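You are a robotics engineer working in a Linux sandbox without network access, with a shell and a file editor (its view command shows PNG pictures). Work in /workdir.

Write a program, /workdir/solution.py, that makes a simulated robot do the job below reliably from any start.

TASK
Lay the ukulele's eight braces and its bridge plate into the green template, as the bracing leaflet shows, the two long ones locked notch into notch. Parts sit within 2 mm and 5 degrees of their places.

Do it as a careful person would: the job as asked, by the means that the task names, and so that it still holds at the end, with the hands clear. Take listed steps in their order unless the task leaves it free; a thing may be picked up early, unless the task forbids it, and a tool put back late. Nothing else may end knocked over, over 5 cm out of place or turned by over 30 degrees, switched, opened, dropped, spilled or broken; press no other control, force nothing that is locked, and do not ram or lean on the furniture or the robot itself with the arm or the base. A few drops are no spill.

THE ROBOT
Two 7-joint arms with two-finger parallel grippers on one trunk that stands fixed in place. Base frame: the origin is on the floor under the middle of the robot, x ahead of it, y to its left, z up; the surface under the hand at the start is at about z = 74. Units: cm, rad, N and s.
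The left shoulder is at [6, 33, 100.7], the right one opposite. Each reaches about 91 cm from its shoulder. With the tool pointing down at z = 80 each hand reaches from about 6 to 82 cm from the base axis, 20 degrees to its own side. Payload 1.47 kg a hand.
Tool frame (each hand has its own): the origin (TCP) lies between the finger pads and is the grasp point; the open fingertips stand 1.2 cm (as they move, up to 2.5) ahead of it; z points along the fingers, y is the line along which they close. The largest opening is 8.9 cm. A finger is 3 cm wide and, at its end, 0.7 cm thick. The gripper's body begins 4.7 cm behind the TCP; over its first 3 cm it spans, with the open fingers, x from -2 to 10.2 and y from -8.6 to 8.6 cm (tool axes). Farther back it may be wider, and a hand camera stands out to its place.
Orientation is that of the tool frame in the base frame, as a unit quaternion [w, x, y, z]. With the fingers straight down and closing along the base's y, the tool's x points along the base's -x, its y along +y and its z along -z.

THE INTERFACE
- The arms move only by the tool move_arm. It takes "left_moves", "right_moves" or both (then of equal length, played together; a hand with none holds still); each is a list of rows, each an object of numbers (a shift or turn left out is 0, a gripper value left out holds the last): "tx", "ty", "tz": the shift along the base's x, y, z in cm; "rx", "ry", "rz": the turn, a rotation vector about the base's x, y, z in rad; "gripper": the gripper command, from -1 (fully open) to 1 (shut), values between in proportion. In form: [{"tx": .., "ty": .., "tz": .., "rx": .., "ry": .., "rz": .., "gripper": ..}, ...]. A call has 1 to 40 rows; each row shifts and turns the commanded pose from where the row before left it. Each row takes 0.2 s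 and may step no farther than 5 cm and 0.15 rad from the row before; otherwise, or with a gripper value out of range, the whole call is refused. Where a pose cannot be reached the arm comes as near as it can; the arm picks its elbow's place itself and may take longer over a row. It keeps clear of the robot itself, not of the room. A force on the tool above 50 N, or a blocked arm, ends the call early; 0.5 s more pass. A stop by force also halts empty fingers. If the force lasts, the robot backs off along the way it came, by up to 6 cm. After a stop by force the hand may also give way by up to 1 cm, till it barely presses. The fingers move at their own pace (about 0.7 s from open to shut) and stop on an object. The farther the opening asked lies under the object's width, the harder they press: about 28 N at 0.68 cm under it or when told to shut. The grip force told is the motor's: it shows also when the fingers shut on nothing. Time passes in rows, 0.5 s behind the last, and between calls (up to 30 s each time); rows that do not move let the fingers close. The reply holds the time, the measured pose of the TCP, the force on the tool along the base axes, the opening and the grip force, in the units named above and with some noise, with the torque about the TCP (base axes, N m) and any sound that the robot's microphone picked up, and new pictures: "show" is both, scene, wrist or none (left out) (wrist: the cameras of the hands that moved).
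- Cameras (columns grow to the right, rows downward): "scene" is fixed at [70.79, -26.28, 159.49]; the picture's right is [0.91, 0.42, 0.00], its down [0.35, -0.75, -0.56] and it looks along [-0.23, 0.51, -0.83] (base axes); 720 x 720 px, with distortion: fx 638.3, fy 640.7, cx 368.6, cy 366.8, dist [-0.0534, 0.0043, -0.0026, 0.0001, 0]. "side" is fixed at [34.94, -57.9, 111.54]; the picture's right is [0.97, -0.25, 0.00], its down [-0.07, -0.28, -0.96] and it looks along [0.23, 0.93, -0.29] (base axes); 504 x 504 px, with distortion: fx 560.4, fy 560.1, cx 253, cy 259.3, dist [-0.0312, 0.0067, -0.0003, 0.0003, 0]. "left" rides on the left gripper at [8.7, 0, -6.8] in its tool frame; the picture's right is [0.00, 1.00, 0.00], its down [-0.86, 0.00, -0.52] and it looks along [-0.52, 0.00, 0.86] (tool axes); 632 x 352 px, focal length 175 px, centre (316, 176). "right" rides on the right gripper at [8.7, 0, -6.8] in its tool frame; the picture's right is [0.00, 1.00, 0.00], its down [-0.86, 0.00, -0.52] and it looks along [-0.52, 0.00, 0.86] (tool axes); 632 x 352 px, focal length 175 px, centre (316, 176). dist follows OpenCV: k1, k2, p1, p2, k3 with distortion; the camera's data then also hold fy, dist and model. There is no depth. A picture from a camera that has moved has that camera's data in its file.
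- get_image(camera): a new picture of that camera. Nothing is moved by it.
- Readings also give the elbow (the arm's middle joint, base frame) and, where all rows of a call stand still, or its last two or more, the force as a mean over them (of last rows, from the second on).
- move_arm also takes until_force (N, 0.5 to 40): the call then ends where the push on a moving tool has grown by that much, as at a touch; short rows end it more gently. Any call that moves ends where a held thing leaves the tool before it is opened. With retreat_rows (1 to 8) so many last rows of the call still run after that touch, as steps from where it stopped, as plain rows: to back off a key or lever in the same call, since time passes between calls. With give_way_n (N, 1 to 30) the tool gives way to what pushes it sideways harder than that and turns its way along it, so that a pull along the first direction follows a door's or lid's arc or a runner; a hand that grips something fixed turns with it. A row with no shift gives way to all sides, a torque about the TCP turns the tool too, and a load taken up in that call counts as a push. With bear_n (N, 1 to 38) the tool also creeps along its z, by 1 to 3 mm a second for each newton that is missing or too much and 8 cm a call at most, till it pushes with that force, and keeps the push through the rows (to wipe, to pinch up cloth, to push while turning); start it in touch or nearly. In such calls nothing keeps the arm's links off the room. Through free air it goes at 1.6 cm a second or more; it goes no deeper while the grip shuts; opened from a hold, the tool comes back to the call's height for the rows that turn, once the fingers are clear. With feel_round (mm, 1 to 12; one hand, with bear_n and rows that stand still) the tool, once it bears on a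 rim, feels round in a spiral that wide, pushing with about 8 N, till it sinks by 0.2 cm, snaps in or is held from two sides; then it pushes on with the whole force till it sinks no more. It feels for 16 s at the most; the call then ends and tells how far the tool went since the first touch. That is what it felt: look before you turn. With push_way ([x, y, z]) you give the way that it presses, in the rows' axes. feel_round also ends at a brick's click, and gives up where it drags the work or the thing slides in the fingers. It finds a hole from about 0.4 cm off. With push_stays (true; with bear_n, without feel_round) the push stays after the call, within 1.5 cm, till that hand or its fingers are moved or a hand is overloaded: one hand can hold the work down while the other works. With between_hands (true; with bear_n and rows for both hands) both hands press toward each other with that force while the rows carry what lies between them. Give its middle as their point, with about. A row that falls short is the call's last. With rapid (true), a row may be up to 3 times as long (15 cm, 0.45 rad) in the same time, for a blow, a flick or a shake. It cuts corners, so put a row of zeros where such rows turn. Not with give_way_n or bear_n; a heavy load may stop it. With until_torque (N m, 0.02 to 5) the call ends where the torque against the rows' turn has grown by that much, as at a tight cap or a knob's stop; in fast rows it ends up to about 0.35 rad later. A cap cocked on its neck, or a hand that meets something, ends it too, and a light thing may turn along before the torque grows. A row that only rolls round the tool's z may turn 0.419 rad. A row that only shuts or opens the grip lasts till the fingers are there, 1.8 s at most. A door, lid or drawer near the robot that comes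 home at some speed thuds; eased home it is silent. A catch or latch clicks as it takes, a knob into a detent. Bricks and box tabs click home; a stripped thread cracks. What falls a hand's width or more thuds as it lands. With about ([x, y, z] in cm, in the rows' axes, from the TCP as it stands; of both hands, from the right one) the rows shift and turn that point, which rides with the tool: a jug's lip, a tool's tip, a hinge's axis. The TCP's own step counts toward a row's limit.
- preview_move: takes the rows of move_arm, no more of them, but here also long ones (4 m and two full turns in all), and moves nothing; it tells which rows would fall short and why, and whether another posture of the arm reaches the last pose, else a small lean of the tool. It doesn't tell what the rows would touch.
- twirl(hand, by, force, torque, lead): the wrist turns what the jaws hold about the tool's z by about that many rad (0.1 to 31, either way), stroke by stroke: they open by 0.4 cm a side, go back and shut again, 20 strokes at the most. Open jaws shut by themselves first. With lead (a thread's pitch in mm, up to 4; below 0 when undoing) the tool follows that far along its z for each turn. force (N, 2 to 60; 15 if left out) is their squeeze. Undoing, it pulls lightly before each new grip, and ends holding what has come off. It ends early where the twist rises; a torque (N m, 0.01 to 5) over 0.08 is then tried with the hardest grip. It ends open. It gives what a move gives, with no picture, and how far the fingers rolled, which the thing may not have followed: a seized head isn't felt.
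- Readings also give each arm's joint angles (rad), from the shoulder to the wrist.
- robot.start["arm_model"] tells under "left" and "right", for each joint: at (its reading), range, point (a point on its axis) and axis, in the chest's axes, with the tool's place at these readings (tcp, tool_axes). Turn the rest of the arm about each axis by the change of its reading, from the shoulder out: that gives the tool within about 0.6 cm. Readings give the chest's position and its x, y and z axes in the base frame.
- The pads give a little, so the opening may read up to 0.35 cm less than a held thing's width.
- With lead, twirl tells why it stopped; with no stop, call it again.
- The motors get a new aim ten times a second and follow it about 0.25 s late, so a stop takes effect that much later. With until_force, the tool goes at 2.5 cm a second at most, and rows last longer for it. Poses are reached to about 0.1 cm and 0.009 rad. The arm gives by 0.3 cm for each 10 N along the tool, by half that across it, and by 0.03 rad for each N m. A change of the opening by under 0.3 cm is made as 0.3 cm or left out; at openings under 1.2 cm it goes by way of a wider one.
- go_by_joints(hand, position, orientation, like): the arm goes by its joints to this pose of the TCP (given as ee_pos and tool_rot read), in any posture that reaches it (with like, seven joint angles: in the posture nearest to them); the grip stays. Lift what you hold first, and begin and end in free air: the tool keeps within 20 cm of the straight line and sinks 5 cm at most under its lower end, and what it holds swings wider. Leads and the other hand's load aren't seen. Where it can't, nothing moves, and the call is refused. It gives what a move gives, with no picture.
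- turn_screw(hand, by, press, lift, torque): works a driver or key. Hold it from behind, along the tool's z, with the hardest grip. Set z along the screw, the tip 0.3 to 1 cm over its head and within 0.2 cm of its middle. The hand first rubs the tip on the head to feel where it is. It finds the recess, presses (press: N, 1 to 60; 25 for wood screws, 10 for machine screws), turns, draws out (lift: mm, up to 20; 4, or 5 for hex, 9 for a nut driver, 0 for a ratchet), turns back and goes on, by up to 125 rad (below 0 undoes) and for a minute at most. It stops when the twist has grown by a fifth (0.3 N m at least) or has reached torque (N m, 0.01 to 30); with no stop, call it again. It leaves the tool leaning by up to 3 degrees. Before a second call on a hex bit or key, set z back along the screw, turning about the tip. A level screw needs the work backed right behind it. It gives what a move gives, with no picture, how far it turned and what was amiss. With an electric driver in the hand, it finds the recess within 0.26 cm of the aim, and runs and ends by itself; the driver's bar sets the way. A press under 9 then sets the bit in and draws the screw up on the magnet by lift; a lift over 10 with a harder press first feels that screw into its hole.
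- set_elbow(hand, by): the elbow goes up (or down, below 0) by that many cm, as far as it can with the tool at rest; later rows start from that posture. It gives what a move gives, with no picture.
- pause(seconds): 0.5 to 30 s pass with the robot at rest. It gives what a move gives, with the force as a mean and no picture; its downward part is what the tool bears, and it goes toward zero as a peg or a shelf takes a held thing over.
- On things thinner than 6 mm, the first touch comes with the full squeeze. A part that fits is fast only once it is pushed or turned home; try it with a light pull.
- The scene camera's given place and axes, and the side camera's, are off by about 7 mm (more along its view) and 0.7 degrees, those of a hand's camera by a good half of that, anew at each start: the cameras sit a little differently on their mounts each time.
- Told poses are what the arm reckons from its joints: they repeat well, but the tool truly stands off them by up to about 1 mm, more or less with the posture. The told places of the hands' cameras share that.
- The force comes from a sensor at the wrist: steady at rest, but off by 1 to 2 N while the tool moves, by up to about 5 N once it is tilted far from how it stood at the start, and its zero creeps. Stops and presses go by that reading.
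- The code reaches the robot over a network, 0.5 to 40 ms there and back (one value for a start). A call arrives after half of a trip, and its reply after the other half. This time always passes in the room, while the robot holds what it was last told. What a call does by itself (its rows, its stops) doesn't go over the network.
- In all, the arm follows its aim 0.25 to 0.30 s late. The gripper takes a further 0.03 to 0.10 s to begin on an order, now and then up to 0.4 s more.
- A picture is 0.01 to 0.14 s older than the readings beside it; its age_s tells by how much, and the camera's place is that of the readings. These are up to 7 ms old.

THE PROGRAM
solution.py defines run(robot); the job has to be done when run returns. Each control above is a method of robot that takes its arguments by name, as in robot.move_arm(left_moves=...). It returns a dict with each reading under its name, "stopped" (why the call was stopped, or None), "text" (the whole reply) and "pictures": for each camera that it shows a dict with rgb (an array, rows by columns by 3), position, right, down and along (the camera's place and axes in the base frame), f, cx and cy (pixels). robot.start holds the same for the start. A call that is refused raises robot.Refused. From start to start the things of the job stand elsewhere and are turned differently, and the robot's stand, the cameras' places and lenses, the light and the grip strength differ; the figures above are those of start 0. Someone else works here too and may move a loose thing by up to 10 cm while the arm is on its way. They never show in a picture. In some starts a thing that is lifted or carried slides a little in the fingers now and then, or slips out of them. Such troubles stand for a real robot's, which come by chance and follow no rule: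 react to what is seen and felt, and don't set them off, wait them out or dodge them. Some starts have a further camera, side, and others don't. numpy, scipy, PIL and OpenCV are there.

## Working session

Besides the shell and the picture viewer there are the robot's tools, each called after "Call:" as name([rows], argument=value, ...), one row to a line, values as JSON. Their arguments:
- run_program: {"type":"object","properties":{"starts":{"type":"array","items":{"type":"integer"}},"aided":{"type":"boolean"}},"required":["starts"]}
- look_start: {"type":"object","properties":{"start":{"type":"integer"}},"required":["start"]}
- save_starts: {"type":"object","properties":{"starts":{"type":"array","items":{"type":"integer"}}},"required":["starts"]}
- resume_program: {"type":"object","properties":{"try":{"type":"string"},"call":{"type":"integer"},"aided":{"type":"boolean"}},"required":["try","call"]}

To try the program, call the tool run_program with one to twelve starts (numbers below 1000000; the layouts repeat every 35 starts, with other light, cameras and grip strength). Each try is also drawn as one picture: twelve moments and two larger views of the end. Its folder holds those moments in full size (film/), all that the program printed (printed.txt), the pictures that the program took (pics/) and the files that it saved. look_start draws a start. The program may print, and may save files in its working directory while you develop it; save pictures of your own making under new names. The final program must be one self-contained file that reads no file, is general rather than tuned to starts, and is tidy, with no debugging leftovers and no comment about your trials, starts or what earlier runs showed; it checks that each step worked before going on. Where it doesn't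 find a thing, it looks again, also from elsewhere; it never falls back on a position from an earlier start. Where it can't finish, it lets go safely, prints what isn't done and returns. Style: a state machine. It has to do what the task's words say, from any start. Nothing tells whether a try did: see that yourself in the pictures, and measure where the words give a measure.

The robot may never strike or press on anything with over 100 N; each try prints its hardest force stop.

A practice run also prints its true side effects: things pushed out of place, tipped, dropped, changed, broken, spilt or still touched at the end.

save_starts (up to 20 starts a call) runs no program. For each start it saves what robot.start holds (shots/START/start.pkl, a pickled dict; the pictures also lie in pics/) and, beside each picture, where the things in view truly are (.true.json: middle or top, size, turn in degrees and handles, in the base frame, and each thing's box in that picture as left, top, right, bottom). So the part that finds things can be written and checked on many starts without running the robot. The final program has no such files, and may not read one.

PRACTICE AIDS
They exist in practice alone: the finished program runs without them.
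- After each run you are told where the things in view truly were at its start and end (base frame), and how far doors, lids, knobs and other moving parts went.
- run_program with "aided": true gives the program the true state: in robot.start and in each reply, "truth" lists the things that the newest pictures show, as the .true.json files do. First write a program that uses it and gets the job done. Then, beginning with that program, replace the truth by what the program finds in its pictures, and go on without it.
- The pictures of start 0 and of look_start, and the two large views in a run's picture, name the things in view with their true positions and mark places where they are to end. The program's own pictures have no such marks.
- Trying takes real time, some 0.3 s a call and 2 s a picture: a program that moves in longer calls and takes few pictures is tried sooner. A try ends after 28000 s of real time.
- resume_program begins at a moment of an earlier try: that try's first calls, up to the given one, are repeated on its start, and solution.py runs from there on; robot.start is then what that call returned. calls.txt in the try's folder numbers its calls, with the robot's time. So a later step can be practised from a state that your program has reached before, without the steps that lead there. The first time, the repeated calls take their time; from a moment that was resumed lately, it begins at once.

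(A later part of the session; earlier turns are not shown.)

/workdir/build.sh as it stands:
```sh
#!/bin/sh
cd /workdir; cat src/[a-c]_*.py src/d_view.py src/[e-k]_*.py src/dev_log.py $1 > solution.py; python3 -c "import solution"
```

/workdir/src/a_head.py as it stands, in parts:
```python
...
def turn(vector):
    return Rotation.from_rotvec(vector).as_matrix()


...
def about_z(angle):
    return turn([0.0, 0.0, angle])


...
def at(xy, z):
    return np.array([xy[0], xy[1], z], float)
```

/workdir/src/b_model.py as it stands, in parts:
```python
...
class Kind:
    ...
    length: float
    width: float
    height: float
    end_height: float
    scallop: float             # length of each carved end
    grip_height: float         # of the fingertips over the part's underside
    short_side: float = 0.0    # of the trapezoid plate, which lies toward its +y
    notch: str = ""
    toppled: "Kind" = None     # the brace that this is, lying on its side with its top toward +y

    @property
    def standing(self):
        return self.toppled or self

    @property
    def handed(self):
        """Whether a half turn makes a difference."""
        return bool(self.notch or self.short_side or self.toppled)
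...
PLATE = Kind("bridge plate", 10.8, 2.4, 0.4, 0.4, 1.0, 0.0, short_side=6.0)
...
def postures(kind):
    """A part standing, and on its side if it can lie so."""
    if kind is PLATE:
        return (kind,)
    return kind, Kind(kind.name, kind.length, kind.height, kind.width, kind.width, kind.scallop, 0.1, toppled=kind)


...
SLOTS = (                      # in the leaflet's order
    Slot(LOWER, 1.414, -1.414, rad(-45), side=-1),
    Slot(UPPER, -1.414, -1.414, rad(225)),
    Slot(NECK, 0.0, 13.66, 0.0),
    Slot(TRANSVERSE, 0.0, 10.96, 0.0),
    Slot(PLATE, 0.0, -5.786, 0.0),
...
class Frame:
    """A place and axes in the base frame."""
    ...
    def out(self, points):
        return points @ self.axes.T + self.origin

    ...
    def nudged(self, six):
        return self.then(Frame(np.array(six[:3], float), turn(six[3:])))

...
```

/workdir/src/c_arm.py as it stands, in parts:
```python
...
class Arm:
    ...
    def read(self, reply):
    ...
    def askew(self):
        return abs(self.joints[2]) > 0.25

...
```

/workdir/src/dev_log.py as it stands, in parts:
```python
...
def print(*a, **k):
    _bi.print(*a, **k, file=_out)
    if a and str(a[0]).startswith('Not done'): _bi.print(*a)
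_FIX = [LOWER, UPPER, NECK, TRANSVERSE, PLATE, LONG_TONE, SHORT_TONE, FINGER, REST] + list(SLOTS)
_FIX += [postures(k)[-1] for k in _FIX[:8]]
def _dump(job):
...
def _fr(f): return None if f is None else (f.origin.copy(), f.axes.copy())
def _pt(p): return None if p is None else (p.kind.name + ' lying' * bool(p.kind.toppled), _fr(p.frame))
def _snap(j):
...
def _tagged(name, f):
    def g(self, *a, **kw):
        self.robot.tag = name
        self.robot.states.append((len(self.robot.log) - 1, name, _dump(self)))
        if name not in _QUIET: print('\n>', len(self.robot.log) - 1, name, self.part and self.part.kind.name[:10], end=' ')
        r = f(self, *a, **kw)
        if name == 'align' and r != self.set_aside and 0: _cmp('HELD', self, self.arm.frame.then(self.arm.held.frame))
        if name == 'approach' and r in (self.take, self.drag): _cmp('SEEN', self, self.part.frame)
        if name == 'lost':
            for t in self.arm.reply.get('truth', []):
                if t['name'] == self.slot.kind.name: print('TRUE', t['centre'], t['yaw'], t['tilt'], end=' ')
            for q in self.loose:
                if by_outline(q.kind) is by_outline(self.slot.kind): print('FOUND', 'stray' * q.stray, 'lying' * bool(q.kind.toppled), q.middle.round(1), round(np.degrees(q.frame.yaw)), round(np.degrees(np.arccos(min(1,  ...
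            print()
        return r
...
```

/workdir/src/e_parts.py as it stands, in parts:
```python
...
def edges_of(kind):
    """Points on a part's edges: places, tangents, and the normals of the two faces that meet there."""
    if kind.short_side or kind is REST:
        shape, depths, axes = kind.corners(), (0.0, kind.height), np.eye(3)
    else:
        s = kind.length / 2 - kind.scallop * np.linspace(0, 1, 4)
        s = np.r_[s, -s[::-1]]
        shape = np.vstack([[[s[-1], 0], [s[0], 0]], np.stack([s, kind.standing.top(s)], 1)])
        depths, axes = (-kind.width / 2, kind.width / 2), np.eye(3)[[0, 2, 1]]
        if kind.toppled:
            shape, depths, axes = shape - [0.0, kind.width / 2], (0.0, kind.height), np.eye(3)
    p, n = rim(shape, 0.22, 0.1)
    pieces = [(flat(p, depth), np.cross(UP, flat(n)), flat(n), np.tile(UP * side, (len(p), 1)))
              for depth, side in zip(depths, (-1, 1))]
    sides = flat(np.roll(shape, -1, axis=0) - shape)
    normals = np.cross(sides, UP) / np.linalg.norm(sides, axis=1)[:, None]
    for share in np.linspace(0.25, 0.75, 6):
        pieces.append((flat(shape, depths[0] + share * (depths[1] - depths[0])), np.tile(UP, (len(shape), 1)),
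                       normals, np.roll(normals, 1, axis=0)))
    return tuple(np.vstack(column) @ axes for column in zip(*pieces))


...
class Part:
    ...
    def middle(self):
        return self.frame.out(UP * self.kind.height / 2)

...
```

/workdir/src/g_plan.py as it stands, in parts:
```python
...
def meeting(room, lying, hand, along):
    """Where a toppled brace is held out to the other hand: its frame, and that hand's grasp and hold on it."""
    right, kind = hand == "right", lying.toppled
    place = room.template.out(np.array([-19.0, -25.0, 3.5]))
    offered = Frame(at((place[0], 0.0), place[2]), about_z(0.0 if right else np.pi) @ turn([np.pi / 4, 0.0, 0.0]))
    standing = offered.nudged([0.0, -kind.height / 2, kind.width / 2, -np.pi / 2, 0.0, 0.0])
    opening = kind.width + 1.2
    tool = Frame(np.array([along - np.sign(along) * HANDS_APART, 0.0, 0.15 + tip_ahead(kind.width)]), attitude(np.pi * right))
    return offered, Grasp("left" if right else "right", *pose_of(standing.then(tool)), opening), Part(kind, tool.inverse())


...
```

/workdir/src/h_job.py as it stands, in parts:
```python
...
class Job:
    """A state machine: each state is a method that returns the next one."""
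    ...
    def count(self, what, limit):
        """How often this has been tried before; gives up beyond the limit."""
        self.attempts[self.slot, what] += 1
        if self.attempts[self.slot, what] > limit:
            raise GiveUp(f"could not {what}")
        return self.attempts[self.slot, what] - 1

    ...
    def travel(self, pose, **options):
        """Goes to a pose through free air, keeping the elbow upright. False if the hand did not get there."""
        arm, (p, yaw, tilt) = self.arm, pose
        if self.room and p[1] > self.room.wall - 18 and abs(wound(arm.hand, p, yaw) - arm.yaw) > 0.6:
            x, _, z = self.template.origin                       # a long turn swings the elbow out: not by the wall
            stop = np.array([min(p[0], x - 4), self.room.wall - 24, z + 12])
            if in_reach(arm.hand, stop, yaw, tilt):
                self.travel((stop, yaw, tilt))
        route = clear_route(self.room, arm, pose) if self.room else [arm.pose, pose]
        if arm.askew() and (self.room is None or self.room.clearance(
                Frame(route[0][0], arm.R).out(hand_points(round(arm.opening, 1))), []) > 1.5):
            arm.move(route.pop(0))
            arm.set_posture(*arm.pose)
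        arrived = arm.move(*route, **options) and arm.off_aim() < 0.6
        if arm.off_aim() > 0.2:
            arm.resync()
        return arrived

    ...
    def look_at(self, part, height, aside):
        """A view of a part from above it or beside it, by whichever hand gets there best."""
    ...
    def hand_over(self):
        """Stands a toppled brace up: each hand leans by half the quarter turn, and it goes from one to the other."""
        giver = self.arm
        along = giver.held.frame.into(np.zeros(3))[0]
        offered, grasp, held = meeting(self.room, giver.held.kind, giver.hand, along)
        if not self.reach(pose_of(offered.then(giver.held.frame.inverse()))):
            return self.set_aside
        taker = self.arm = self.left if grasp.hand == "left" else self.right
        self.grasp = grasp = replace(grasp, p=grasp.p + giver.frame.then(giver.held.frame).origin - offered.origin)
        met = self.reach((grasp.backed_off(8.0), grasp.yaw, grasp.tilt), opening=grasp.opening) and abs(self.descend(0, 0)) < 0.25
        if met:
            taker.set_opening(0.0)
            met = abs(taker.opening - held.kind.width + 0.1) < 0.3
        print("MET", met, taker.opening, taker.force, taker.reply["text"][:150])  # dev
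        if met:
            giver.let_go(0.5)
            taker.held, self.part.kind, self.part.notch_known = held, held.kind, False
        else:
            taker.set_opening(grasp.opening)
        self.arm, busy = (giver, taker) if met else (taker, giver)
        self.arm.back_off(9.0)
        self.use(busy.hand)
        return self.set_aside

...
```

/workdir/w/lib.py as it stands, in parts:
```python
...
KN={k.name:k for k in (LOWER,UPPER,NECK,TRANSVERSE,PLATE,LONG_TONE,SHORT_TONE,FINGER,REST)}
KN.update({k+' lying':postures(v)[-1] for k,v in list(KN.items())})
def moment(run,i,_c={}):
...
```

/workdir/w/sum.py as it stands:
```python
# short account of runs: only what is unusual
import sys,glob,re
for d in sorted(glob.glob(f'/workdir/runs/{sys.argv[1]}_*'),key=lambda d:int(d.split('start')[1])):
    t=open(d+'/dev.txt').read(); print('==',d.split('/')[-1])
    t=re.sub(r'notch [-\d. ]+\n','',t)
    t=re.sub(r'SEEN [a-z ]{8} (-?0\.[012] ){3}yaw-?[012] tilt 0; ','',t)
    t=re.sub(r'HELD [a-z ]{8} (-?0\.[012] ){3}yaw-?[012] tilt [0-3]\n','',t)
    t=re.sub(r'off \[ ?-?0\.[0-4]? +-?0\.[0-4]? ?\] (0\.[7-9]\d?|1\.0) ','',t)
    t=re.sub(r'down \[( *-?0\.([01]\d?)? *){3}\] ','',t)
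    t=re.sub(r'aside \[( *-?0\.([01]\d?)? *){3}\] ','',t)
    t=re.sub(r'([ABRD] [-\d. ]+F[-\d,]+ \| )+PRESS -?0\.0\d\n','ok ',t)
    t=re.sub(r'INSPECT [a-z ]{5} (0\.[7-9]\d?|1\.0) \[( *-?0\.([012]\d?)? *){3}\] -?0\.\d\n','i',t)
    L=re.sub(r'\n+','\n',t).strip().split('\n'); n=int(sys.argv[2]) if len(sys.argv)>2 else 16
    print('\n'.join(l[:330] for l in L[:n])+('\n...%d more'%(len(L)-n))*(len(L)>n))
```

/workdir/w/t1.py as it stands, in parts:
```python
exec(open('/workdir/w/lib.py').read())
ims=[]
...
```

Call:
run_program(starts=[1,4,5,11,16,17], aided=true)

```text
start 1: the program ran to its end; ended at 888 s after 458 calls; force stops 0; side effects: none; picture: runs/022_start1/film.png
truly, at the start (base frame, cm): lower cross brace middle [66.9, 58.4, 74.7], turned 2.0 degrees; upper cross brace middle [60.4, 55.1, 74.7], turned 3.0 degrees; transverse bar middle [56.6, 51.8, 74.8], turned -3.0 degrees; neck brace middle [61.5, 47.5, 74.4], turned -9.0 degrees; long tone bar middle [74.4, -10.1, 74.6], turned 85.0 degrees; short tone bar middle [36.6, 5.1, 74.6], turned -138.0 degrees; finger brace middle [36.3, 17.3, 74.5], turned 21.0 degrees; finger brace middle [47.0, -8.8, 74.5], turned 41.0 degrees; bridge plate middle [57.3, -6.6, 75.0], turned -1.0 degrees; plate rest middle [57.3, -6.6, 74.4], turned -91.0 degrees; white plug middle [52.0, -18.4, 74.5], turned 90.0 degrees; white plug middle [52.0, -22.6, 74.5], turned 90.0 degrees; white lead middle [62.0, -20.4, 74.2]
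truly, at the end (base frame, cm): lower cross brace middle [63.4, 24.3, 76.6], turned -45.0 degrees; upper cross brace middle [60.6, 24.3, 76.6], turned -135.0 degrees; transverse bar middle [62.1, 36.8, 76.6], turned 0.0 degrees; neck brace middle [62.0, 39.5, 76.2], turned 0.0 degrees; long tone bar middle [61.7, 14.7, 76.5], turned 166.0 degrees; short tone bar middle [61.5, 11.3, 76.4], turned -14.0 degrees; finger brace middle [69.4, 21.9, 76.4], turned 46.0 degrees; finger brace middle [54.6, 21.8, 76.4], turned 135.0 degrees; bridge plate middle [62.0, 19.9, 76.1], turned -90.0 degrees; yellow lead middle [51.1, -41.0, 74.2]; yellow plug middle [48.9, -31.9, 74.5], turned 0.0 degrees; yellow plug middle [53.1, -31.9, 74.5], turned 0.0 degrees; white plug middle [52.0, -22.6, 74.5], turned 90.0 degrees; white plug middle [52.0, -18.4, 74.5], turned 90.0 degrees; bracing leaflet middle [87.2, 25.7, 87.3], turned -88.0 degrees; white lead middle [62.0, -20.4, 74.2]

start 4: the program ran to its end; ended at 1218 s after 658 calls; force stops 0; side effects: none; picture: runs/022_start4/film.png
truly, at the start (base frame, cm): lower cross brace middle [57.7, 60.1, 74.7], turned 0.0 degrees; upper cross brace middle [60.3, 54.1, 74.7], turned 0.0 degrees; transverse bar middle [62.2, 50.0, 74.8], turned -2.0 degrees; neck brace middle [54.4, 45.9, 74.4], turned 0.0 degrees; long tone bar middle [50.9, 1.1, 74.6], turned -20.0 degrees; short tone bar middle [44.4, 20.7, 74.6], turned 100.0 degrees; finger brace middle [63.9, -2.2, 74.5], turned 67.0 degrees; finger brace middle [52.3, -9.4, 74.5], turned -100.0 degrees; bridge plate middle [71.3, -2.8, 75.0], turned -8.0 degrees; white plug middle [52.0, -18.4, 74.5], turned 90.0 degrees; plate rest middle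 [71.3, -2.8, 74.4], turned -98.0 degrees; white plug middle [52.0, -22.6, 74.5], turned 90.0 degrees; white lead middle [62.0, -20.5, 74.2]; yellow plug middle [53.1, -32.0, 74.5], turned 0.0 degrees; yellow plug middle [48.9, -32.0, 74.5], turned 0.0 degrees; bracing leaflet middle [86.5, 19.0, 87.3], turned -89.0 degrees
truly, at the end (base frame, cm): lower cross brace middle [63.4, 24.2, 76.6], turned -45.0 degrees; upper cross brace middle [60.6, 24.2, 76.6], turned -135.0 degrees; transverse bar middle [62.1, 36.7, 76.6], turned 0.0 degrees; neck brace middle [62.1, 39.4, 76.2], turned -180.0 degrees; long tone bar middle [61.7, 14.6, 76.5], turned -14.0 degrees; short tone bar middle [61.4, 11.3, 76.4], turned 166.0 degrees; finger brace middle [54.6, 21.9, 76.4], turned 135.0 degrees; finger brace middle [69.4, 21.8, 76.4], turned 45.0 degrees; bridge plate middle [62.1, 19.9, 76.1], turned -90.0 degrees; yellow lead middle [51.0, -41.0, 74.2]; yellow plug middle [48.9, -32.0, 74.5], turned 0.0 degrees; yellow plug middle [53.1, -32.0, 74.5], turned 0.0 degrees; white plug middle [52.0, -22.6, 74.5], turned 90.0 degrees; white plug middle [52.0, -18.4, 74.5], turned 90.0 degrees; bracing leaflet middle [86.5, 19.0, 87.3], turned -89.0 degrees; white lead middle [62.0, -20.5, 74.2]

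start 5: the program ran to its end; ended at 864 s after 432 calls; force stops 0; side effects: none; picture: runs/022_start5/film.png
truly, at the start (base frame, cm): lower cross brace middle [68.6, 59.4, 74.7], turned -10.0 degrees; upper cross brace middle [62.9, 53.9, 74.7], turned 1.0 degrees; transverse bar middle [61.0, 50.6, 74.8], turned 0.0 degrees; neck brace middle [67.5, 46.4, 74.4], turned -17.0 degrees; long tone bar middle [38.3, 11.6, 74.6], turned -3.0 degrees; short tone bar middle [34.8, -6.0, 74.6], turned 156.0 degrees; finger brace middle [54.5, -2.2, 74.5], turned -68.0 degrees; finger brace middle [53.3, -8.3, 74.5], turned -25.0 degrees; bridge plate middle [72.9, -5.8, 75.0], turned 31.0 degrees; white plug middle [52.0, -18.4, 74.5], turned 90.0 degrees; white plug middle [52.0, -22.6, 74.5], turned 90.0 degrees; white lead middle [62.0, -20.5, 74.2]; plate rest middle [72.9, -5.8, 74.4], turned -59.0 degrees; yellow plug middle [48.9, -32.0, 74.5], turned 0.0 degrees; yellow plug middle [53.1, -32.0, 74.5], turned 0.0 degrees
truly, at the end (base frame, cm): lower cross brace middle [63.4, 24.2, 76.6], turned -45.0 degrees; upper cross brace middle [60.6, 24.2, 76.6], turned -135.0 degrees; transverse bar middle [62.1, 36.7, 76.6], turned 0.0 degrees; neck brace middle [62.1, 39.4, 76.2], turned 0.0 degrees; long tone bar middle [61.7, 14.7, 76.5], turned 166.0 degrees; short tone bar middle [61.5, 11.2, 76.4], turned 166.0 degrees; finger brace middle [69.4, 21.8, 76.4], turned 45.0 degrees; finger brace middle [54.0, 20.8, 76.5], turned -23.0 degrees; bridge plate middle [62.1, 19.9, 76.1], turned -90.0 degrees; yellow lead middle [51.0, -41.0, 74.2]; yellow plug middle [48.9, -32.0, 74.5], turned 0.0 degrees; yellow plug middle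 [53.1, -32.0, 74.5], turned 0.0 degrees; white plug middle [52.0, -22.6, 74.5], turned 90.0 degrees; white plug middle [52.0, -18.4, 74.5], turned 90.0 degrees; bracing leaflet middle [87.7, 24.0, 87.3], turned -91.0 degrees; white lead middle [62.0, -20.5, 74.2]
Not done: could not keep track of the finger brace. Not laid: finger brace

start 11: the program ran to its end; ended at 539 s after 282 calls; force stops 0; side effects: none; picture: runs/022_start11/film.png
truly, at the start (base frame, cm): lower cross brace middle [67.1, 62.8, 74.7], turned 0.0 degrees; upper cross brace middle [62.3, 59.2, 74.7], turned -4.0 degrees; transverse bar middle [53.8, 55.1, 74.8], turned 3.0 degrees; neck brace middle [60.6, 65.9, 74.4], turned -174.0 degrees; long tone bar middle [55.4, 7.7, 74.6], turned 16.0 degrees; short tone bar middle [41.9, 3.3, 74.6], turned -131.0 degrees; finger brace middle [56.3, -6.9, 74.5], turned 134.0 degrees; finger brace middle [44.8, 28.8, 74.5], turned 161.0 degrees; bridge plate middle [69.0, 2.7, 75.0], turned 28.0 degrees; white plug middle [52.0, -13.4, 74.5], turned 90.0 degrees; white plug middle [52.0, -17.6, 74.5], turned 90.0 degrees; plate rest middle [69.0, 2.7, 74.4], turned -62.0 degrees; white lead middle [62.0, -15.4, 74.2]
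truly, at the end (base frame, cm): lower cross brace middle [63.4, 29.2, 76.6], turned -45.0 degrees; upper cross brace middle [60.6, 29.2, 76.6], turned -135.0 degrees; transverse bar middle [62.0, 41.7, 76.6], turned 0.0 degrees; neck brace middle [62.1, 44.4, 76.2], turned -180.0 degrees; long tone bar middle [61.7, 19.7, 76.5], turned 166.0 degrees; short tone bar middle [61.5, 16.3, 76.4], turned -14.0 degrees; finger brace middle [54.6, 26.9, 76.4], turned 135.0 degrees; finger brace middle [69.4, 26.9, 76.4], turned -135.0 degrees; bridge plate middle [61.9, 24.9, 76.1], turned -90.0 degrees; yellow lead middle [51.1, -36.0, 74.2]; yellow plug middle [48.9, -26.9, 74.5], turned 0.0 degrees; yellow plug middle [53.1, -26.9, 74.5], turned 0.0 degrees; white plug middle [52.0, -17.6, 74.5], turned 90.0 degrees; bracing leaflet middle [85.6, 21.5, 87.3], turned -90.0 degrees; white plug middle [52.0, -13.4, 74.5], turned 90.0 degrees; white lead middle [62.0, -15.4, 74.2]

start 16: the program ran to its end; ended at 755 s after 420 calls; force stops 0; side effects: none; picture: runs/022_start16/film.png
truly, at the start (base frame, cm): lower cross brace middle [54.7, 60.5, 74.7], turned -3.0 degrees; upper cross brace middle [60.4, 54.7, 74.7], turned -2.0 degrees; transverse bar middle [57.4, 49.1, 74.8], turned -2.0 degrees; neck brace middle [72.9, 47.1, 74.4], turned -145.0 degrees; long tone bar middle [66.5, 4.2, 74.6], turned 174.0 degrees; short tone bar middle [56.9, -3.8, 74.6], turned -96.0 degrees; finger brace middle [40.3, 5.5, 74.5], turned -5.0 degrees; finger brace middle [47.1, -0.8, 74.5], turned -41.0 degrees; bridge plate middle [69.2, -6.0, 75.0], turned 10.0 degrees; white plug middle [52.0, -18.4, 74.5], turned 90.0 degrees; plate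 rest middle [69.2, -6.0, 74.4], turned -80.0 degrees; white plug middle [52.0, -22.6, 74.5], turned 90.0 degrees; white lead middle [62.0, -20.4, 74.2]; yellow plug middle [48.9, -31.9, 74.5], turned 0.0 degrees; yellow plug middle [53.1, -31.9, 74.5], turned 0.0 degrees
truly, at the end (base frame, cm):

start 17: the program ran to its end; ended at 592 s after 325 calls; force stops 0; side effects: none; picture: runs/022_start17/film.png
truly, at the start (base frame, cm): lower cross brace middle [58.8, 61.3, 74.7], turned 2.0 degrees; upper cross brace middle [53.0, 54.5, 74.7], turned 3.0 degrees; transverse bar middle [60.9, 51.4, 74.8], turned 0.0 degrees; neck brace middle [40.3, 41.2, 74.4], turned 179.0 degrees; long tone bar middle [38.3, 3.0, 74.6], turned -163.0 degrees; short tone bar middle [75.3, -6.6, 74.6], turned 82.0 degrees; finger brace middle [38.5, -4.8, 74.5], turned 33.0 degrees; finger brace middle [58.7, -13.1, 74.5], turned -105.0 degrees; bridge plate middle [62.1, -2.9, 75.0], turned 5.0 degrees; plate rest middle [62.1, -2.9, 74.4], turned -85.0 degrees; white plug middle [52.0, -18.4, 74.5], turned 90.0 degrees; white plug middle [52.0, -22.6, 74.5], turned 90.0 degrees; white lead middle [62.0, -20.5, 74.2]
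truly, at the end (base frame, cm): lower cross brace middle [63.4, 24.2, 76.6], turned -45.0 degrees; upper cross brace middle [60.6, 24.2, 76.6], turned -135.0 degrees; transverse bar middle [62.1, 36.7, 76.6], turned 0.0 degrees; neck brace middle [62.1, 39.4, 76.2], turned -180.0 degrees; long tone bar middle [61.7, 14.7, 76.5], turned -14.0 degrees; short tone bar middle [61.5, 11.3, 76.4], turned 166.0 degrees; finger brace middle [69.4, 21.8, 76.4], turned -135.0 degrees; finger brace middle [54.6, 21.9, 76.4], turned -45.0 degrees; bridge plate middle [62.0, 19.9, 76.1], turned -90.0 degrees; yellow lead middle [51.0, -41.0, 74.2]; yellow plug middle [48.9, -32.0, 74.5], turned 0.0 degrees; yellow plug middle [53.1, -32.0, 74.5], turned 0.0 degrees; white plug middle [52.0, -22.6, 74.5], turned 90.0 degrees; white plug middle [52.0, -18.4, 74.5], turned 90.0 degrees; bracing leaflet middle [87.1, 25.8, 87.3], turned -89.0 degrees; white lead middle [62.0, -20.5, 74.2]
```

```bash
cd /workdir && python3 w/sum.py 022 70 | cut -c1-230 | grep -v "^left_\|^lef" | sed -e 's/A [-0-9. ]*F[-0-9,]* | B.*| R/A..R/' 
```

```text
== 022_start1
INJECT high [0. 0. 0.] [([63.6, 24.5, 76.5], -45.0, 58)]
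> 46 dropped lower cros PRESS -0.39
> 52 lost lower cros TRUE [63.6, 24.5, 76.5] -45.0 59 FOUND   [60.5 55.1 74.8] 3 0 1.0 FOUND stray lying [75.1 17.9 75.5] 91 2 0.5 
SEEN lower cr 6.8 11.5 0.6 yaw44 tilt 59; 
> 56 drag lower cros down [-0.05  0.12 -0.37] 
> 59 missed lower cros 
> 60 lost lower cros TRUE [63.6, 24.5, 76.5] -45.0 59 FOUND   [60.5 55.1 74.8] 3 0 1.0 FOUND stray lying [63.5 24.2 76.8] -45 4 0.47 
SEEN lower cr -0.1 0.2 -0.3 yaw-0 tilt 59; 
> 72 set_aside lower cros aside [-0.   -0.04  0.77] 
> 79 lost lower cros TRUE [42.0, 23.7, 74.7] -75.0 0 FOUND   [60.5 55.1 74.8] 3 0 1.0 FOUND   [42.1 23.7 74.8] 105 0 1.0 
ok ok 
INJECT off [-3.1  1.5  0. ] [([58.3, 40.7, 76.6], -48.0, 180)]
> 141 dropped neck brace 
> 143 lost neck brace TRUE [58.3, 40.7, 76.6] -48.0 180 FOUND stray  [58.4 40.7 76.8] 133 2 0.97 
SEEN neck bra 0.0 0.0 -0.2 yaw-1 tilt 180; 
> 153 set_aside neck brace 
> 158 lost neck brace TRUE [42.0, 41.6, 74.4] -77.0 180 FOUND   [42.1 41.7 74.4] 103 0 1.0 
SEEN neck bra -0.0 0.1 -0.0 yaw0 tilt 180; ok ok 
INJECT off [-6.2  4.2  0. ] [([55.9, 24.4, 77.0], -120.0, 11)]
> 207 dropped bridge pla 
> 209 lost bridge pla TRUE [55.9, 24.4, 77.0] -120.0 11 FOUND stray  [56.  24.4 77. ] -29 11 0.86 
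SEEN bridge p -0.1 -0.1 -0.0 yaw-1 tilt 11; 
> 221 set_aside bridge pla 
> 226 lost bridge pla TRUE [41.9, 23.6, 74.2] -149.0 0 FOUND   [42.  23.6 74.2] -59 0 0.91 
ok PRESS -0.05
SEEN long ton -0.3 0.0 -0.1 yaw1 tilt 0; 
> 257 set_aside long tone  ok ok 
> 317 set_aside finger bra 
INJECT high [0. 0. 0.] [([70.0, 21.7, 76.5], -129.0, 90), ([47.0, -8.8, 74.5], 41.0, 0)]
> 337 dropped finger bra PRESS -0.06
SEEN finger b -0.1 0.6 0.1 yaw6 tilt 90; down [ 0.11 -0.01  0.87] 
> 349 missed finger bra 
> 350 lost finger bra TRUE [70.0, 21.7, 76.5] -129.0 90 TRUE [47.0, -8.8, 74.5] 41.0 0 FOUND   [47.  -8.9 74.5] 40 0 1.0 FOUND stray lying [70.1 21.6 76.5] 51 8 1.0 
SEEN finger b -0.0 0.1 0.0 yaw0 tilt 90; 
> 362 set_aside finger bra 
> 369 lost finger bra TRUE [42.0, 20.7, 74.3] -130.0 90 TRUE [47.0, -8.8, 74.5] 41.0 0 FOUND   [47.  -8.9 74.5] 40 0 1.0 FOUND  lying [42.1 20.7 74.3] 50 0 1.0 
SEEN finger b -0.0 -0.1 -0.0 yaw-0 tilt 90; 
> 379 hand_over finger bra MET True 0.6 [ 0.71  1.78 -0.78] time: 753.6
> 391 set_aside finger bra PRESS 0.01
PRESS -0.05
ok ok iiiiiiiii
== 022_start4
> 44 set_aside lower cros ok 
INJECT off [-3.3  4.1  0. ] [([54.7, 30.1, 76.6], -125.0, 90)]
> 81 dropped upper cros 
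> 83 lost upper cros TRUE [54.7, 30.1, 76.6] -125.0 90 FOUND stray lying [54.7 30.  76.6] 54 0 0.92 
SEEN lower cr 0.4 -10.5 0.0 yaw-9 tilt 0; 
> 95 set_aside lower cros 
> 100 lost lower cros TRUE [42.1, 38.9, 74.3] -96.0 90 FOUND  lying [42.3 38.9 74.4] 84 0 0.89 
SEEN lower cr -12.3 -22.7 2.2 yaw-39 tilt 0; 
> 107 hand_over lower cros MET True 0.73 [ 0.08  0.11 -0.02] time: 237.1
> 115 set_aside lower cros PRESS -0.02
ok 
INJECT off [-3.8 -1.6  0. ] [([57.1, 39.7, 77.0], 35.0, 90)]
> 163 dropped neck brace 
> 165 lost neck brace TRUE [57.1, 39.7, 77.0] 35.0 90 FOUND stray lying [57.3 39.7 76.9] 35 0 0.95 
SEEN neck bra -0.1 0.1 0.1 yaw-0 tilt 90; down [-0.07  0.08 -0.22] 
> 179 set_aside neck brace 
> 184 lost neck brace TRUE [45.2, 44.7, 74.7] 65.0 90 FOUND  lying [45.3 44.7 74.7] 65 0 0.97 
SEEN neck bra -0.0 0.0 -0.0 yaw0 tilt 90; 
> 193 hand_over neck brace MET True 1.4 [-0.13  0.84  0.85] time: 408.5
> 205 set_aside neck brace ok 
INJECT off [-2.  -3.8  0. ] [([60.3, 33.4, 77.1], -6.0, 0)]
> 245 dropped transverse 
> 247 lost transverse TRUE [60.3, 33.4, 77.1] -6.0 0 FOUND stray  [60.5 33.3 77. ] 174 0 0.98 
down [ 0.02 -0.02 -0.26] 
> 257 set_aside transverse 
> 262 lost transverse TRUE [45.0, 44.7, 74.8] 24.0 0 FOUND   [45.  44.7 74.8] 23 0 1.0 
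ok PRESS -0.04
PRESS -0.03
down [ 0.07 -0.03 -0.33] 
> 306 set_aside bridge pla 
INJECT off [1.2 3.9 0. ] [([63.2, 23.7, 77.6], -105.0, 0)]
> 323 dropped bridge pla 
> 325 lost bridge pla TRUE [63.2, 23.7, 77.6] -105.0 0 FOUND stray  [63.3 23.7 77.6] -15 0 0.75 
down [ 0.   -0.07 -0.2 ] 
> 339 set_aside bridge pla 
> 346 lost bridge pla TRUE [39.0, 11.7, 74.2] -105.0 0 FOUND   [39.  11.7 74.2] -16 0 0.91 
ok PRESS 0.39
SEEN upper cr -0.0 -0.1 -0.1 yaw1 tilt 2; down [-0.1   0.05 -0.3 ] 
> 375 set_aside upper cros 
> 380 lost upper cros TRUE [45.1, 44.8, 74.7] -135.0 0 FOUND   [45.1 44.7 74.8] 44 0 1.0 
A..R 0.05 -0.03 0.27 F0,-5,8 
> 405 withdraw upper cros 
> 406 set_aside upper cros PRESS 0.03
PRESS 0.38
down [ 0.01 -0.05 -0.3 ] 
> 425 set_aside lower cros 
> 430 lost lower cros TRUE [39.1, 2.6, 74.7] -45.0 0 FOUND   [42.2 35.7 74.8] -105 0 1.0 FOUND   [39.2  2.6 74.8] 134 0 1.0 
ok PRESS 0.04
ok ok ok 
INJECT high [0. 0. 0.] [([63.9, -2.2, 74.5], 67.0, 0), ([70.2, 21.2, 76.5], 55.0, 90)]
> 537 dropped finger bra PRESS -0.02
SEEN finger b -0.1 0.9 0.1 yaw10 tilt 90; down [ 0.06 -0.02  0.87] 
> 549 missed finger bra 
> 550 lost finger bra TRUE [63.9, -2.2, 74.5] 67.0 0 TRUE [70.2, 21.2, 76.5] 55.0 90 FOUND   [63.8 -2.4 74.5] 67 0 1.0 FOUND stray lying [69.6 20.5 76.7] 42 9 0.58 
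SEEN finger b 0.9 0.1 -0.1 yaw13 tilt 90; 
> 562 set_aside finger bra 
> 569 lost finger bra TRUE [63.9, -2.2, 74.5] 67.0 0 TRUE [57.8, 0.4, 74.3] 43.0 90 FOUND  lying [57.9  0.3 74.3] -138 0 1.0 FOUND   [63.9 -2.3 74.5] 66 0 1.0 
SEEN finger b -0.0 -0.2 -0.0 yaw1 tilt 90; 
> 576 hand_over finger bra MET True 0.59 [ 1.03 -1.33 -0.13] time: 1084.6
...4 more
== 022_start5
SEEN lower cr -0.3 0.1 -0.1 yaw1 tilt 0; ok A..R 0.00 0.07 0.54 F-1,-0,3 | W -0.03 0.04 0.33 
> 138 set_aside bridge pla 
INJECT high [0. 0. 0.] [([62.0, 19.9, 76.1], -90.0, 0)]
> 153 dropped bridge pla PRESS 0.03
down [ 0.02 -0.05  0.35] STOP 167 release stopped in row 3 (left hand): the held thing left the tool; the commanded pose is now the measured one
PRESS 0.02
PRESS -0.03
PRESS -0.03
INJECT off [ 2.6 -5.   0. ] [([64.1, 9.4, 76.9], 11.0, 0)]
> 189 dropped long tone  
> 191 lost long tone  TRUE [64.1, 9.4, 76.9] 11.0 0 FOUND stray  [64.2  9.3 76.9] 10 0 0.99 
> 203 set_aside long tone  
> 208 lost long tone  TRUE [41.9, -0.2, 74.6] 10.0 0 FOUND   [41.9 -0.3 74.7] 10 0 1.0 
ok ok ok 
INJECT high [0. 0. 0.] [([69.4, 21.8, 76.4], 45.0, 0), ([54.0, 20.8, 76.5], -23.0, 90)]
> 284 dropped finger bra PRESS -0.05
SEEN finger b 0.3 -1.1 0.1 yaw22 tilt 90; down [-0.02  0.    0.85] 
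> 294 missed finger bra 
> 295 lost finger bra TRUE [69.4, 21.8, 76.4] 45.0 0 TRUE [54.0, 20.8, 76.5] -23.0 90 FOUND   [71.5 -4.1 74.5] 35 0 0.72 
off [-0.1  0. ] 0.25 
> 300 lost finger bra TRUE [69.4, 21.8, 76.4] 45.0 0 TRUE [54.0, 20.8, 76.5] -23.0 90 
> 309 search None off [0.2 0.7] 0.36 
> 329 lost finger bra TRUE [69.4, 21.8, 76.4] 45.0 0 TRUE [54.0, 20.8, 76.5] -23.0 90 FOUND   [74.1 -8.1 74.5] 31 0 0.86 
off [-0.2  0.1] 0.25 
> 332 lost finger bra TRUE [69.4, 21.8, 76.4] 45.0 0 TRUE [54.0, 20.8, 76.5] -23.0 90 
> 335 search None off [0.2 0.6] 0.68 SEEN finger b 10.4 23.7 1.9 yaw16 tilt 0; WRONG WIDTH 4.25
> 356 missed finger bra 
> 357 lost finger bra TRUE [69.4, 21.8, 76.4] 45.0 0 TRUE [54.0, 20.8, 76.5] -23.0 90 FOUND  lying [74.2 -8.3 74.3] -146 0 0.84 
off [-0.3  0. ] 0.12 
> 360 lost finger bra TRUE [69.4, 21.8, 76.4] 45.0 0 TRUE [54.0, 20.8, 76.5] -23.0 90 
> 363 search None off [-0.1 -0.3] 0.2 
> 377 lost finger bra TRUE [69.4, 21.8, 76.4] 45.0 0 TRUE [54.0, 20.8, 76.5] -23.0 90 FOUND  lying [74.  -8.  74.3] 34 0 0.82 
off [0.3 0.2] 0.23 
> 380 lost finger bra TRUE [69.4, 21.8, 76.4] 45.0 0 TRUE [54.0, 20.8, 76.5] -23.0 90 
> 385 search None off [-0.2 -0.2] 0.27 
> 401 lost finger bra TRUE [69.4, 21.8, 76.4] 45.0 0 TRUE [54.0, 20.8, 76.5] -23.0 90 FOUND  lying [74.1 -8.1 74.3] 33 0 0.82 
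off [0.5 0.3] 0.22 
> 406 lost finger bra TRUE [69.4, 21.8, 76.4] 45.0 0 TRUE [54.0, 20.8, 76.5] -23.0 90 
> 413 search None off [-0.  -0.2] 0.25 
> 429 lost finger bra Not done: could not keep track of the finger brace. Not laid: finger brace
== 022_start11
ok ok 
> 85 drag neck brace N9.1 n2.6 DRAG [-2.2 -3.3  0. ] [-0.6 -1.  -0.6] [0.9 0.6 2.6]
off [-0.1  0.8] 0.23 
> 94 lost neck brace TRUE [60.4, 65.7, 74.7] -174.0 90 FOUND  lying [60.5 65.7 74.7] -174 0 0.95 
SEEN neck bra -0.0 0.0 -0.0 yaw0 tilt 90; 
> 102 set_aside neck brace SEEN neck bra -0.1 0.1 -0.0 yaw0 tilt 90; 
> 112 hand_over neck brace MET True 1.4 [-0.48 -0.92 -0.14] time: 244.9
> 122 set_aside neck brace ok ok ok ok ok ok ok iiiiiiiii
== 022_start16
> 54 set_aside lower cros STOP 55 set_aside stopped in row 1 (left hand): the held thing left the tool; the commanded pose is now the measured one
> 55 dropped lower cros 
> 57 lost lower cros TRUE [54.9, 61.0, 74.7] -5.0 0 FOUND   [54.8 60.9 74.8] 175 0 1.0 FOUND   [60.4 54.6 74.8] 178 0 1.0 
> 70 set_aside lower cros REFUSED set_aside go_by_joints it found no way there; nothing moved
ok ok 
INJECT off [-0.8 -2.5  0. ] [([61.7, 35.5, 76.7], -166.0, 0)]
> 137 dropped neck brace 
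> 139 lost neck brace TRUE [61.7, 35.5, 76.7] -166.0 0 FOUND stray  [61.7 35.4 76.7] 14 0 1.0 
> 149 set_aside neck brace aside [-0.05 -0.09  0.46] 
> 154 lost neck brace TRUE [42.0, 44.6, 74.4] -165.0 0 FOUND   [42.  44.6 74.4] 15 0 1.0 
ok PRESS -0.03
ok SEEN bridge p 0.4 0.0 -0.0 yaw-0 tilt 0; 
> 212 set_aside bridge pla off [0.6 0. ] 0.83 
INJECT low [-0.6 -0.2 -1.7] [([61.5, 19.7, 76.3], -85.0, 9)]
> 229 dropped bridge pla PRESS 0.33
SEEN bridge p -0.4 -0.1 -0.1 yaw4 tilt 9; STOP 242 take stopped in row 2 (left hand): the held thing left the tool; the commanded pose is now the measured one
PRESS 0.02
PRESS -0.03
PRESS -0.01
ok 
INJECT off [-4.9  1.6  0. ] [([56.5, 13.1, 76.8], 2.0, 0)]
> 284 dropped short tone 
> 286 lost short tone TRUE [56.5, 13.1, 76.8] 2.0 0 FOUND stray  [56.5 13.  76.9] 2 1 1.0 
down [-0.01  0.01 -0.26] 
> 300 set_aside short tone 
> 305 lost short tone TRUE [57.1, -0.2, 74.6] 2.0 0 FOUND   [57.  -0.3 74.6] 2 0 1.0 
ok PRESS -0.02
INJECT high [0. 0. 0.] [([69.6, 22.1, 76.3], 45.0, 180), ([47.1, -0.8, 74.5], -41.0, 0)]
> 344 dropped finger bra PRESS -0.02
down [-0.05  0.    0.29] 
> 356 set_aside finger bra 
> 361 lost finger bra TRUE [57.1, -0.1, 74.5] 45.0 180 TRUE [47.1, -0.8, 74.5] -41.0 0 FOUND   [57.1 -0.1 74.5] 45 0 1.0 FOUND   [47.  -0.8 74.5] 139 0 1.0 
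ok PRESS 0.05
PRESS -0.01
SEEN finger b 0.0 0.1 -0.0 yaw-0 tilt 180; ok INSPECT finge 0.84 [ 0.09 -0.1   0.41] 0.1
iiiiiiii
== 022_start17
> 42 set_aside lower cros ok ok 
INJECT low [-0.6 -0.2 -1.7] [([61.6, 39.1, 76.6], -179.0, 0)]
> 104 dropped neck brace PRESS 0.37
SEEN neck bra -0.5 -0.2 -0.0 yaw2 tilt 0; 
> 116 set_aside neck brace 
> 121 lost neck brace TRUE [41.7, 44.7, 74.4] -150.0 0 FOUND   [41.5 44.6 74.4] 29 0 1.0 
ok 
INJECT high [0. 0. 0.] [([62.0, 36.7, 76.6], 0.0, 0)]
> 152 dropped transverse PRESS -0.03
down [-0.01 -0.   -0.23] 
> 164 set_aside transverse 
> 169 lost transverse TRUE [45.0, 44.8, 74.8] 29.0 0 FOUND   [44.9 44.8 74.8] 28 0 1.0 
ok PRESS -0.04
ok ok 
> 241 set_aside short tone ok ok off [0.5 0.1] 1.0 ok iiiiiiiii
```

```bash
cd /workdir && python3 - <<'E'
def sub(f,a,b):
    s=open(f).read(); assert s.count(a)==1,(f,a,s.count(a)); open(f,'w').write(s.replace(a,b))
H='src/h_job.py'; G='src/g_plan.py'; B='src/b_model.py'; P='src/e_parts.py'; F='src/f_room.py'
sub(B,'''    toppled: "Kind" = None     # the brace that this is, lying on its side with its top toward +y
''','''    toppled: "Kind" = None     # the brace that this is, lying on its side with its top toward +y ...
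    inverted: bool = False     # ... or upside down
''')
sub(B,'''    """A part standing, and on its side if it can lie so."""''','''    """A part standing and, if it is a brace, on its side and upside down."""''')
sub(B,'''    return kind, Kind(kind.name, kind.length, kind.height, kind.width, kind.width, kind.scallop, 0.1, toppled=kind)
''','''    name, length, width, height = kind.name, kind.length, kind.width, kind.height
    return (kind, Kind(name, length, height, width, width, kind.scallop, 0.1, toppled=kind),
            Kind(name, length, width, height, height, kind.scallop, 0.2, toppled=kind, inverted=True))
''')
sub(P,'''        if kind.toppled:
            shape, depths''','''        if kind.inverted:
            shape = [0.0, kind.height] - shape
        elif kind.toppled:
            shape, depths''')
sub(G,'''    """Where a toppled brace is held out to the other hand: its frame, and that hand's grasp and hold on it."""
    right, kind = hand == "right", lying.toppled
    place = room.template.out(np.array([-19.0, -25.0, 3.5]))
    offered = Frame(at((place[0], 0.0), place[2]), about_z(0.0 if right else np.pi) @ turn([np.pi / 4, 0.0, 0.0]))
    standing = offered.nudged([0.0, -kind.height / 2, kind.width / 2, -np.pi / 2, 0.0, 0.0])
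''','''    """Where a toppled brace is held out to the other hand: its frame, and that hand's grasp and hold on it."""
    right, kind = hand == "right", lying.toppled
    lean, height, foot = np.pi / 4, 3.5, (-kind.height / 2, kind.width / 2)
    if lying.inverted:
        lean, height, foot = np.pi / 2, 12.0, (0.0, kind.height)
    x, _, z = room.template.origin
    offered = Frame(np.array([x - 19.0, 0.0, z + height]), about_z(0.0 if right else np.pi) @ turn([lean, 0.0, 0.0]))
    standing = offered.nudged([0.0, *foot, -2 * lean, 0.0, 0.0])
''')
sub(H,"each hand leans by half the quarter turn,","each hand leans by half the turn,")
sub(H,'''        if arm.askew() and (self.room''','''        if arm.askew() and np.linalg.norm(arm.tilt) < 1.0 and (self.room''')
sub('src/dev_log.py',"_FIX += [postures(k)[-1] for k in _FIX[:8]]","_FIX += [postures(k)[min(1, len(postures(k)) - 1)] for k in _FIX[:8]] + [postures(k)[-1] for k in _FIX[:8]]")
sub('src/dev_log.py',"p.kind.name + ' lying' * bool(p.kind.toppled)","p.kind.name + (' inverted' if p.kind.inverted else ' lying' * bool(p.kind.toppled))")
sub('src/dev_log.py',"'lying' * bool(q.kind.toppled), q.middle","'inverted' if q.kind.inverted else 'lying' * bool(q.kind.toppled), q.middle")
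sub('w/lib.py',"KN.update({k+' lying':postures(v)[-1] for k,v in list(KN.items())})","KN.update({k+n:postures(v)[i] for k,v in list(KN.items()) if v is not PLATE for i,n in((1,' lying'),(2,' inverted'))})")
E
cat > src/x_inv.py <<'E'
# experiment: turn braces upside down by the hand-over, with views before and after
_todo = [SLOTS[i] for i in (1, 2, 3, 5, 6, 7)]
_phase = [0]
def _views(self, tag):
    self.robot.tag = tag
    for h, a in ((21., 0.), (14., 9.), (14., -9.), (11., 11.), (11., -11.)): self.look_at(self.part, h, a)
def _next(self):
    self.part, self.room.shunned = None, ()
    if not _todo: return None
    self.slot = _todo.pop(0); _phase[0] = 0
    return self.find_part
Job.next_slot = _next
_cg = Job.choose_grasp
def _choose(self):
    if _phase[0] == 0 and self.part.middle[1] < self.template.origin[1] + 18 + 99 * (self.attempts[self.slot, 'put the ' + self.slot.kind.name + ' down'] > 0):
        _views(self, 'standing'); _phase[0] = 1
        self.part.kind = postures(self.slot.kind)[2]
    return _cg(self)
Job.choose_grasp = _choose
Job.align = lambda self: self.set_aside
_fp = Job.find_part
_ho = Job.hand_over
def _hand(self):
    _phase[0] = 2; return _ho(self)
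Job.hand_over = _hand
def _find(self):
    if _phase[0] == 2:
        _views(self, 'inverted'); self.part.kind = postures(self.slot.kind)[2]
        print('TRUE', [(t['centre'], t['yaw'], t['tilt']) for t in self.arm.reply['truth'] if t['name'] == self.slot.kind.name])
        return self.next_slot
    if _phase[0] == 1: return self.choose_grasp
    return _fp(self)
Job.find_part = _find
E
./build.sh src/x_inv.py
```

```text
(no output)
```

Call:
run_program(starts=[18,19,20], aided=true)

```text
start 18: the program crashed; ended at 131 s after 55 calls; force stops 0; side effects: none; picture: runs/023_start18/film.png
truly, at the start (base frame, cm): lower cross brace middle [67.3, 59.1, 74.7], turned -2.0 degrees; upper cross brace middle [61.9, 53.8, 74.7], turned 2.0 degrees; transverse bar middle [70.7, 49.6, 74.8], turned -5.0 degrees; neck brace middle [41.0, 41.2, 74.4], turned -46.0 degrees; long tone bar middle [65.1, -8.0, 74.6], turned 81.0 degrees; short tone bar middle [50.4, -3.3, 74.6], turned 12.0 degrees; finger brace middle [58.0, -12.7, 74.5], turned -179.0 degrees; finger brace middle [83.2, -5.8, 74.5], turned -131.0 degrees; bridge plate middle [72.6, 0.8, 75.0], turned -14.0 degrees; white plug middle [52.0, -18.4, 74.5], turned 90.0 degrees; white plug middle [52.0, -22.6, 74.5], turned 90.0 degrees; white lead middle [62.0, -20.5, 74.2]; yellow plug middle [48.9, -32.0, 74.5], turned 0.0 degrees; yellow plug middle [53.1, -32.0, 74.5], turned 0.0 degrees; plate rest middle [72.6, 0.8, 74.4], turned -104.0 degrees; yellow lead middle [51.0, -41.0, 74.2]
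truly, at the end (base frame, cm): lower cross brace middle [67.3, 59.1, 74.7], turned -2.0 degrees; upper cross brace middle [42.1, 23.3, 74.7], turned -87.0 degrees; transverse bar middle [70.7, 49.6, 74.8], turned -5.0 degrees; neck brace middle [41.0, 41.2, 74.4], turned -46.0 degrees; long tone bar middle [65.1, -8.0, 74.6], turned 81.0 degrees; short tone bar middle [50.4, -3.3, 74.6], turned 12.0 degrees; finger brace middle [58.0, -12.7, 74.5], turned -179.0 degrees; finger brace middle [83.2, -5.8, 74.5], turned -131.0 degrees; bridge plate middle [72.6, 0.8, 75.0], turned -14.0 degrees; bracing leaflet middle [87.4, 19.4, 87.3], turned -89.0 degrees; plate rest middle [72.6, 0.8, 74.4], turned -104.0 degrees
Traceback (most recent call last):
  File "solution.py", line 2107, in run
    _run(p)
    ~~~~^^^
  File "solution.py", line 2018, in run
    state = state()
  File "solution.py", line 2128, in _choose
    return _cg(self)
  File "solution.py", line 2090, in g
    r = f(self, *a, **kw)
  File "solution.py", line 1700, in choose_grasp
    if self.rest and not part.stray and self.rest.distance(part.frame.out(np.array([2.0, 0.0, -0.1]))) < 0:
                         ^^^^^^^^^^
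AttributeError: 'NoneType' object has no attribute 'stray'

start 19: the program crashed; ended at 136 s after 58 calls; force stops 0; side effects: none; picture: runs/023_start19/film.png
truly, at the start (base frame, cm): lower cross brace middle [49.5, 57.7, 74.7], turned -177.0 degrees; upper cross brace middle [62.9, 53.6, 74.7], turned 7.0 degrees; transverse bar middle [61.2, 46.9, 74.8], turned -10.0 degrees; neck brace middle [75.9, 60.5, 74.4], turned 168.0 degrees; long tone bar middle [42.8, 6.9, 74.6], turned 151.0 degrees; short tone bar middle [39.3, -7.3, 74.6], turned -29.0 degrees; finger brace middle [54.9, 1.2, 74.5], turned -113.0 degrees; finger brace middle [44.5, 1.0, 74.5], turned -174.0 degrees; bridge plate middle [69.4, -4.1, 75.0], turned -19.0 degrees; white plug middle [52.0, -18.4, 74.5], turned 90.0 degrees; plate rest middle [69.4, -4.1, 74.4], turned -109.0 degrees; white plug middle [52.0, -22.6, 74.5], turned 90.0 degrees; white lead middle [62.0, -20.4, 74.2]; yellow plug middle [48.9, -31.9, 74.5], turned 0.0 degrees; yellow plug middle [53.1, -31.9, 74.5], turned 0.0 degrees
truly, at the end (base frame, cm): lower cross brace middle [49.5, 57.7, 74.7], turned -177.0 degrees; upper cross brace middle [42.0, 44.8, 74.7], turned 37.0 degrees; transverse bar middle [61.2, 46.9, 74.8], turned -10.0 degrees; neck brace middle [75.9, 60.5, 74.4], turned 168.0 degrees; long tone bar middle [42.8, 6.9, 74.6], turned 151.0 degrees; short tone bar middle [39.3, -7.3, 74.6], turned -29.0 degrees; finger brace middle [54.9, 1.2, 74.5], turned -113.0 degrees; finger brace middle [44.5, 1.0, 74.5], turned -174.0 degrees; bridge plate middle [69.4, -4.1, 75.0], turned -19.0 degrees; yellow lead middle [51.1, -41.0, 74.2]; yellow plug middle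 [48.9, -31.9, 74.5], turned 0.0 degrees; yellow plug middle [53.1, -31.9, 74.5], turned 0.0 degrees; white plug middle [52.0, -22.6, 74.5], turned 90.0 degrees; white plug middle [52.0, -18.4, 74.5], turned 90.0 degrees; white lead middle [62.0, -20.4, 74.2]; bracing leaflet middle [87.8, 24.2, 87.3], turned -90.0 degrees
Traceback (most recent call last):
  File "solution.py", line 2107, in run
    _run(p)
    ~~~~^^^
  File "solution.py", line 2018, in run
    state = state()
  File "solution.py", line 2128, in _choose
    return _cg(self)
  File "solution.py", line 2090, in g
    r = f(self, *a, **kw)
  File "solution.py", line 1700, in choose_grasp
    if self.rest and not part.stray and self.rest.distance(part.frame.out(np.array([2.0, 0.0, -0.1]))) < 0:
                         ^^^^^^^^^^
AttributeError: 'NoneType' object has no attribute 'stray'

start 20: the program crashed; ended at 430 s after 178 calls; force stops 3, the hardest at 50 N; side effects: none; picture: runs/023_start20/film.png
truly, at the start (base frame, cm): lower cross brace middle [58.9, 58.2, 74.7], turned -4.0 degrees; upper cross brace middle [60.0, 54.3, 74.7], turned -3.0 degrees; transverse bar middle [58.3, 51.3, 74.8], turned 0.0 degrees; neck brace middle [54.6, 45.4, 74.4], turned -12.0 degrees; long tone bar middle [45.3, 24.2, 74.6], turned 106.0 degrees; short tone bar middle [82.9, -4.6, 74.6], turned -155.0 degrees; finger brace middle [55.5, -7.7, 74.5], turned -122.0 degrees; finger brace middle [64.9, 3.0, 74.5], turned 9.0 degrees; bridge plate middle [64.8, -8.0, 75.0], turned 34.0 degrees; plate rest middle [64.8, -8.0, 74.4], turned -56.0 degrees; white plug middle [52.0, -18.4, 74.5], turned 90.0 degrees; white plug middle [52.0, -22.6, 74.5], turned 90.0 degrees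; white lead middle [62.0, -20.5, 74.2]; yellow plug middle [53.1, -32.0, 74.5], turned 0.0 degrees; yellow plug middle [48.9, -32.0, 74.5], turned 0.0 degrees
truly, at the end (base frame, cm): lower cross brace middle [58.9, 58.2, 74.7], turned -4.0 degrees; upper cross brace middle [40.6, -0.1, 74.7], turned 180.0 degrees; transverse bar middle [45.4, 44.9, 74.8], turned 30.0 degrees; neck brace middle [38.8, 5.9, 74.4], turned 0.0 degrees; long tone bar middle [45.4, 24.0, 74.6], turned 106.0 degrees; short tone bar middle [82.9, -4.6, 74.6], turned -155.0 degrees; finger brace middle [55.5, -7.7, 74.5], turned -122.0 degrees; finger brace middle [64.9, 3.0, 74.5], turned 9.0 degrees; bridge plate middle [64.8, -8.0, 75.0], turned 34.0 degrees; yellow lead middle [51.0, -41.0, 74.2]; yellow plug middle [48.9, -32.0, 74.5], turned 0.0 degrees; yellow plug middle [53.1, -32.0, 74.5], turned 0.0 degrees; white plug middle [52.0, -22.6, 74.5], turned 90.0 degrees; white plug middle [52.0, -18.4, 74.5], turned 90.0 degrees; white lead middle [62.0, -20.5, 74.2]
Traceback (most recent call last):
  File "solution.py", line 2107, in run
    _run(p)
    ~~~~^^^
  File "solution.py", line 2018, in run
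    state = state()
  File "solution.py", line 2128, in _choose
    return _cg(self)
  File "solution.py", line 2090, in g
    r = f(self, *a, **kw)
  File "solution.py", line 1700, in choose_grasp
    if self.rest and not part.stray and self.rest.distance(part.frame.out(np.array([2.0, 0.0, -0.1]))) < 0:
                         ^^^^^^^^^^
AttributeError: 'NoneType' object has no attribute 'stray'
```

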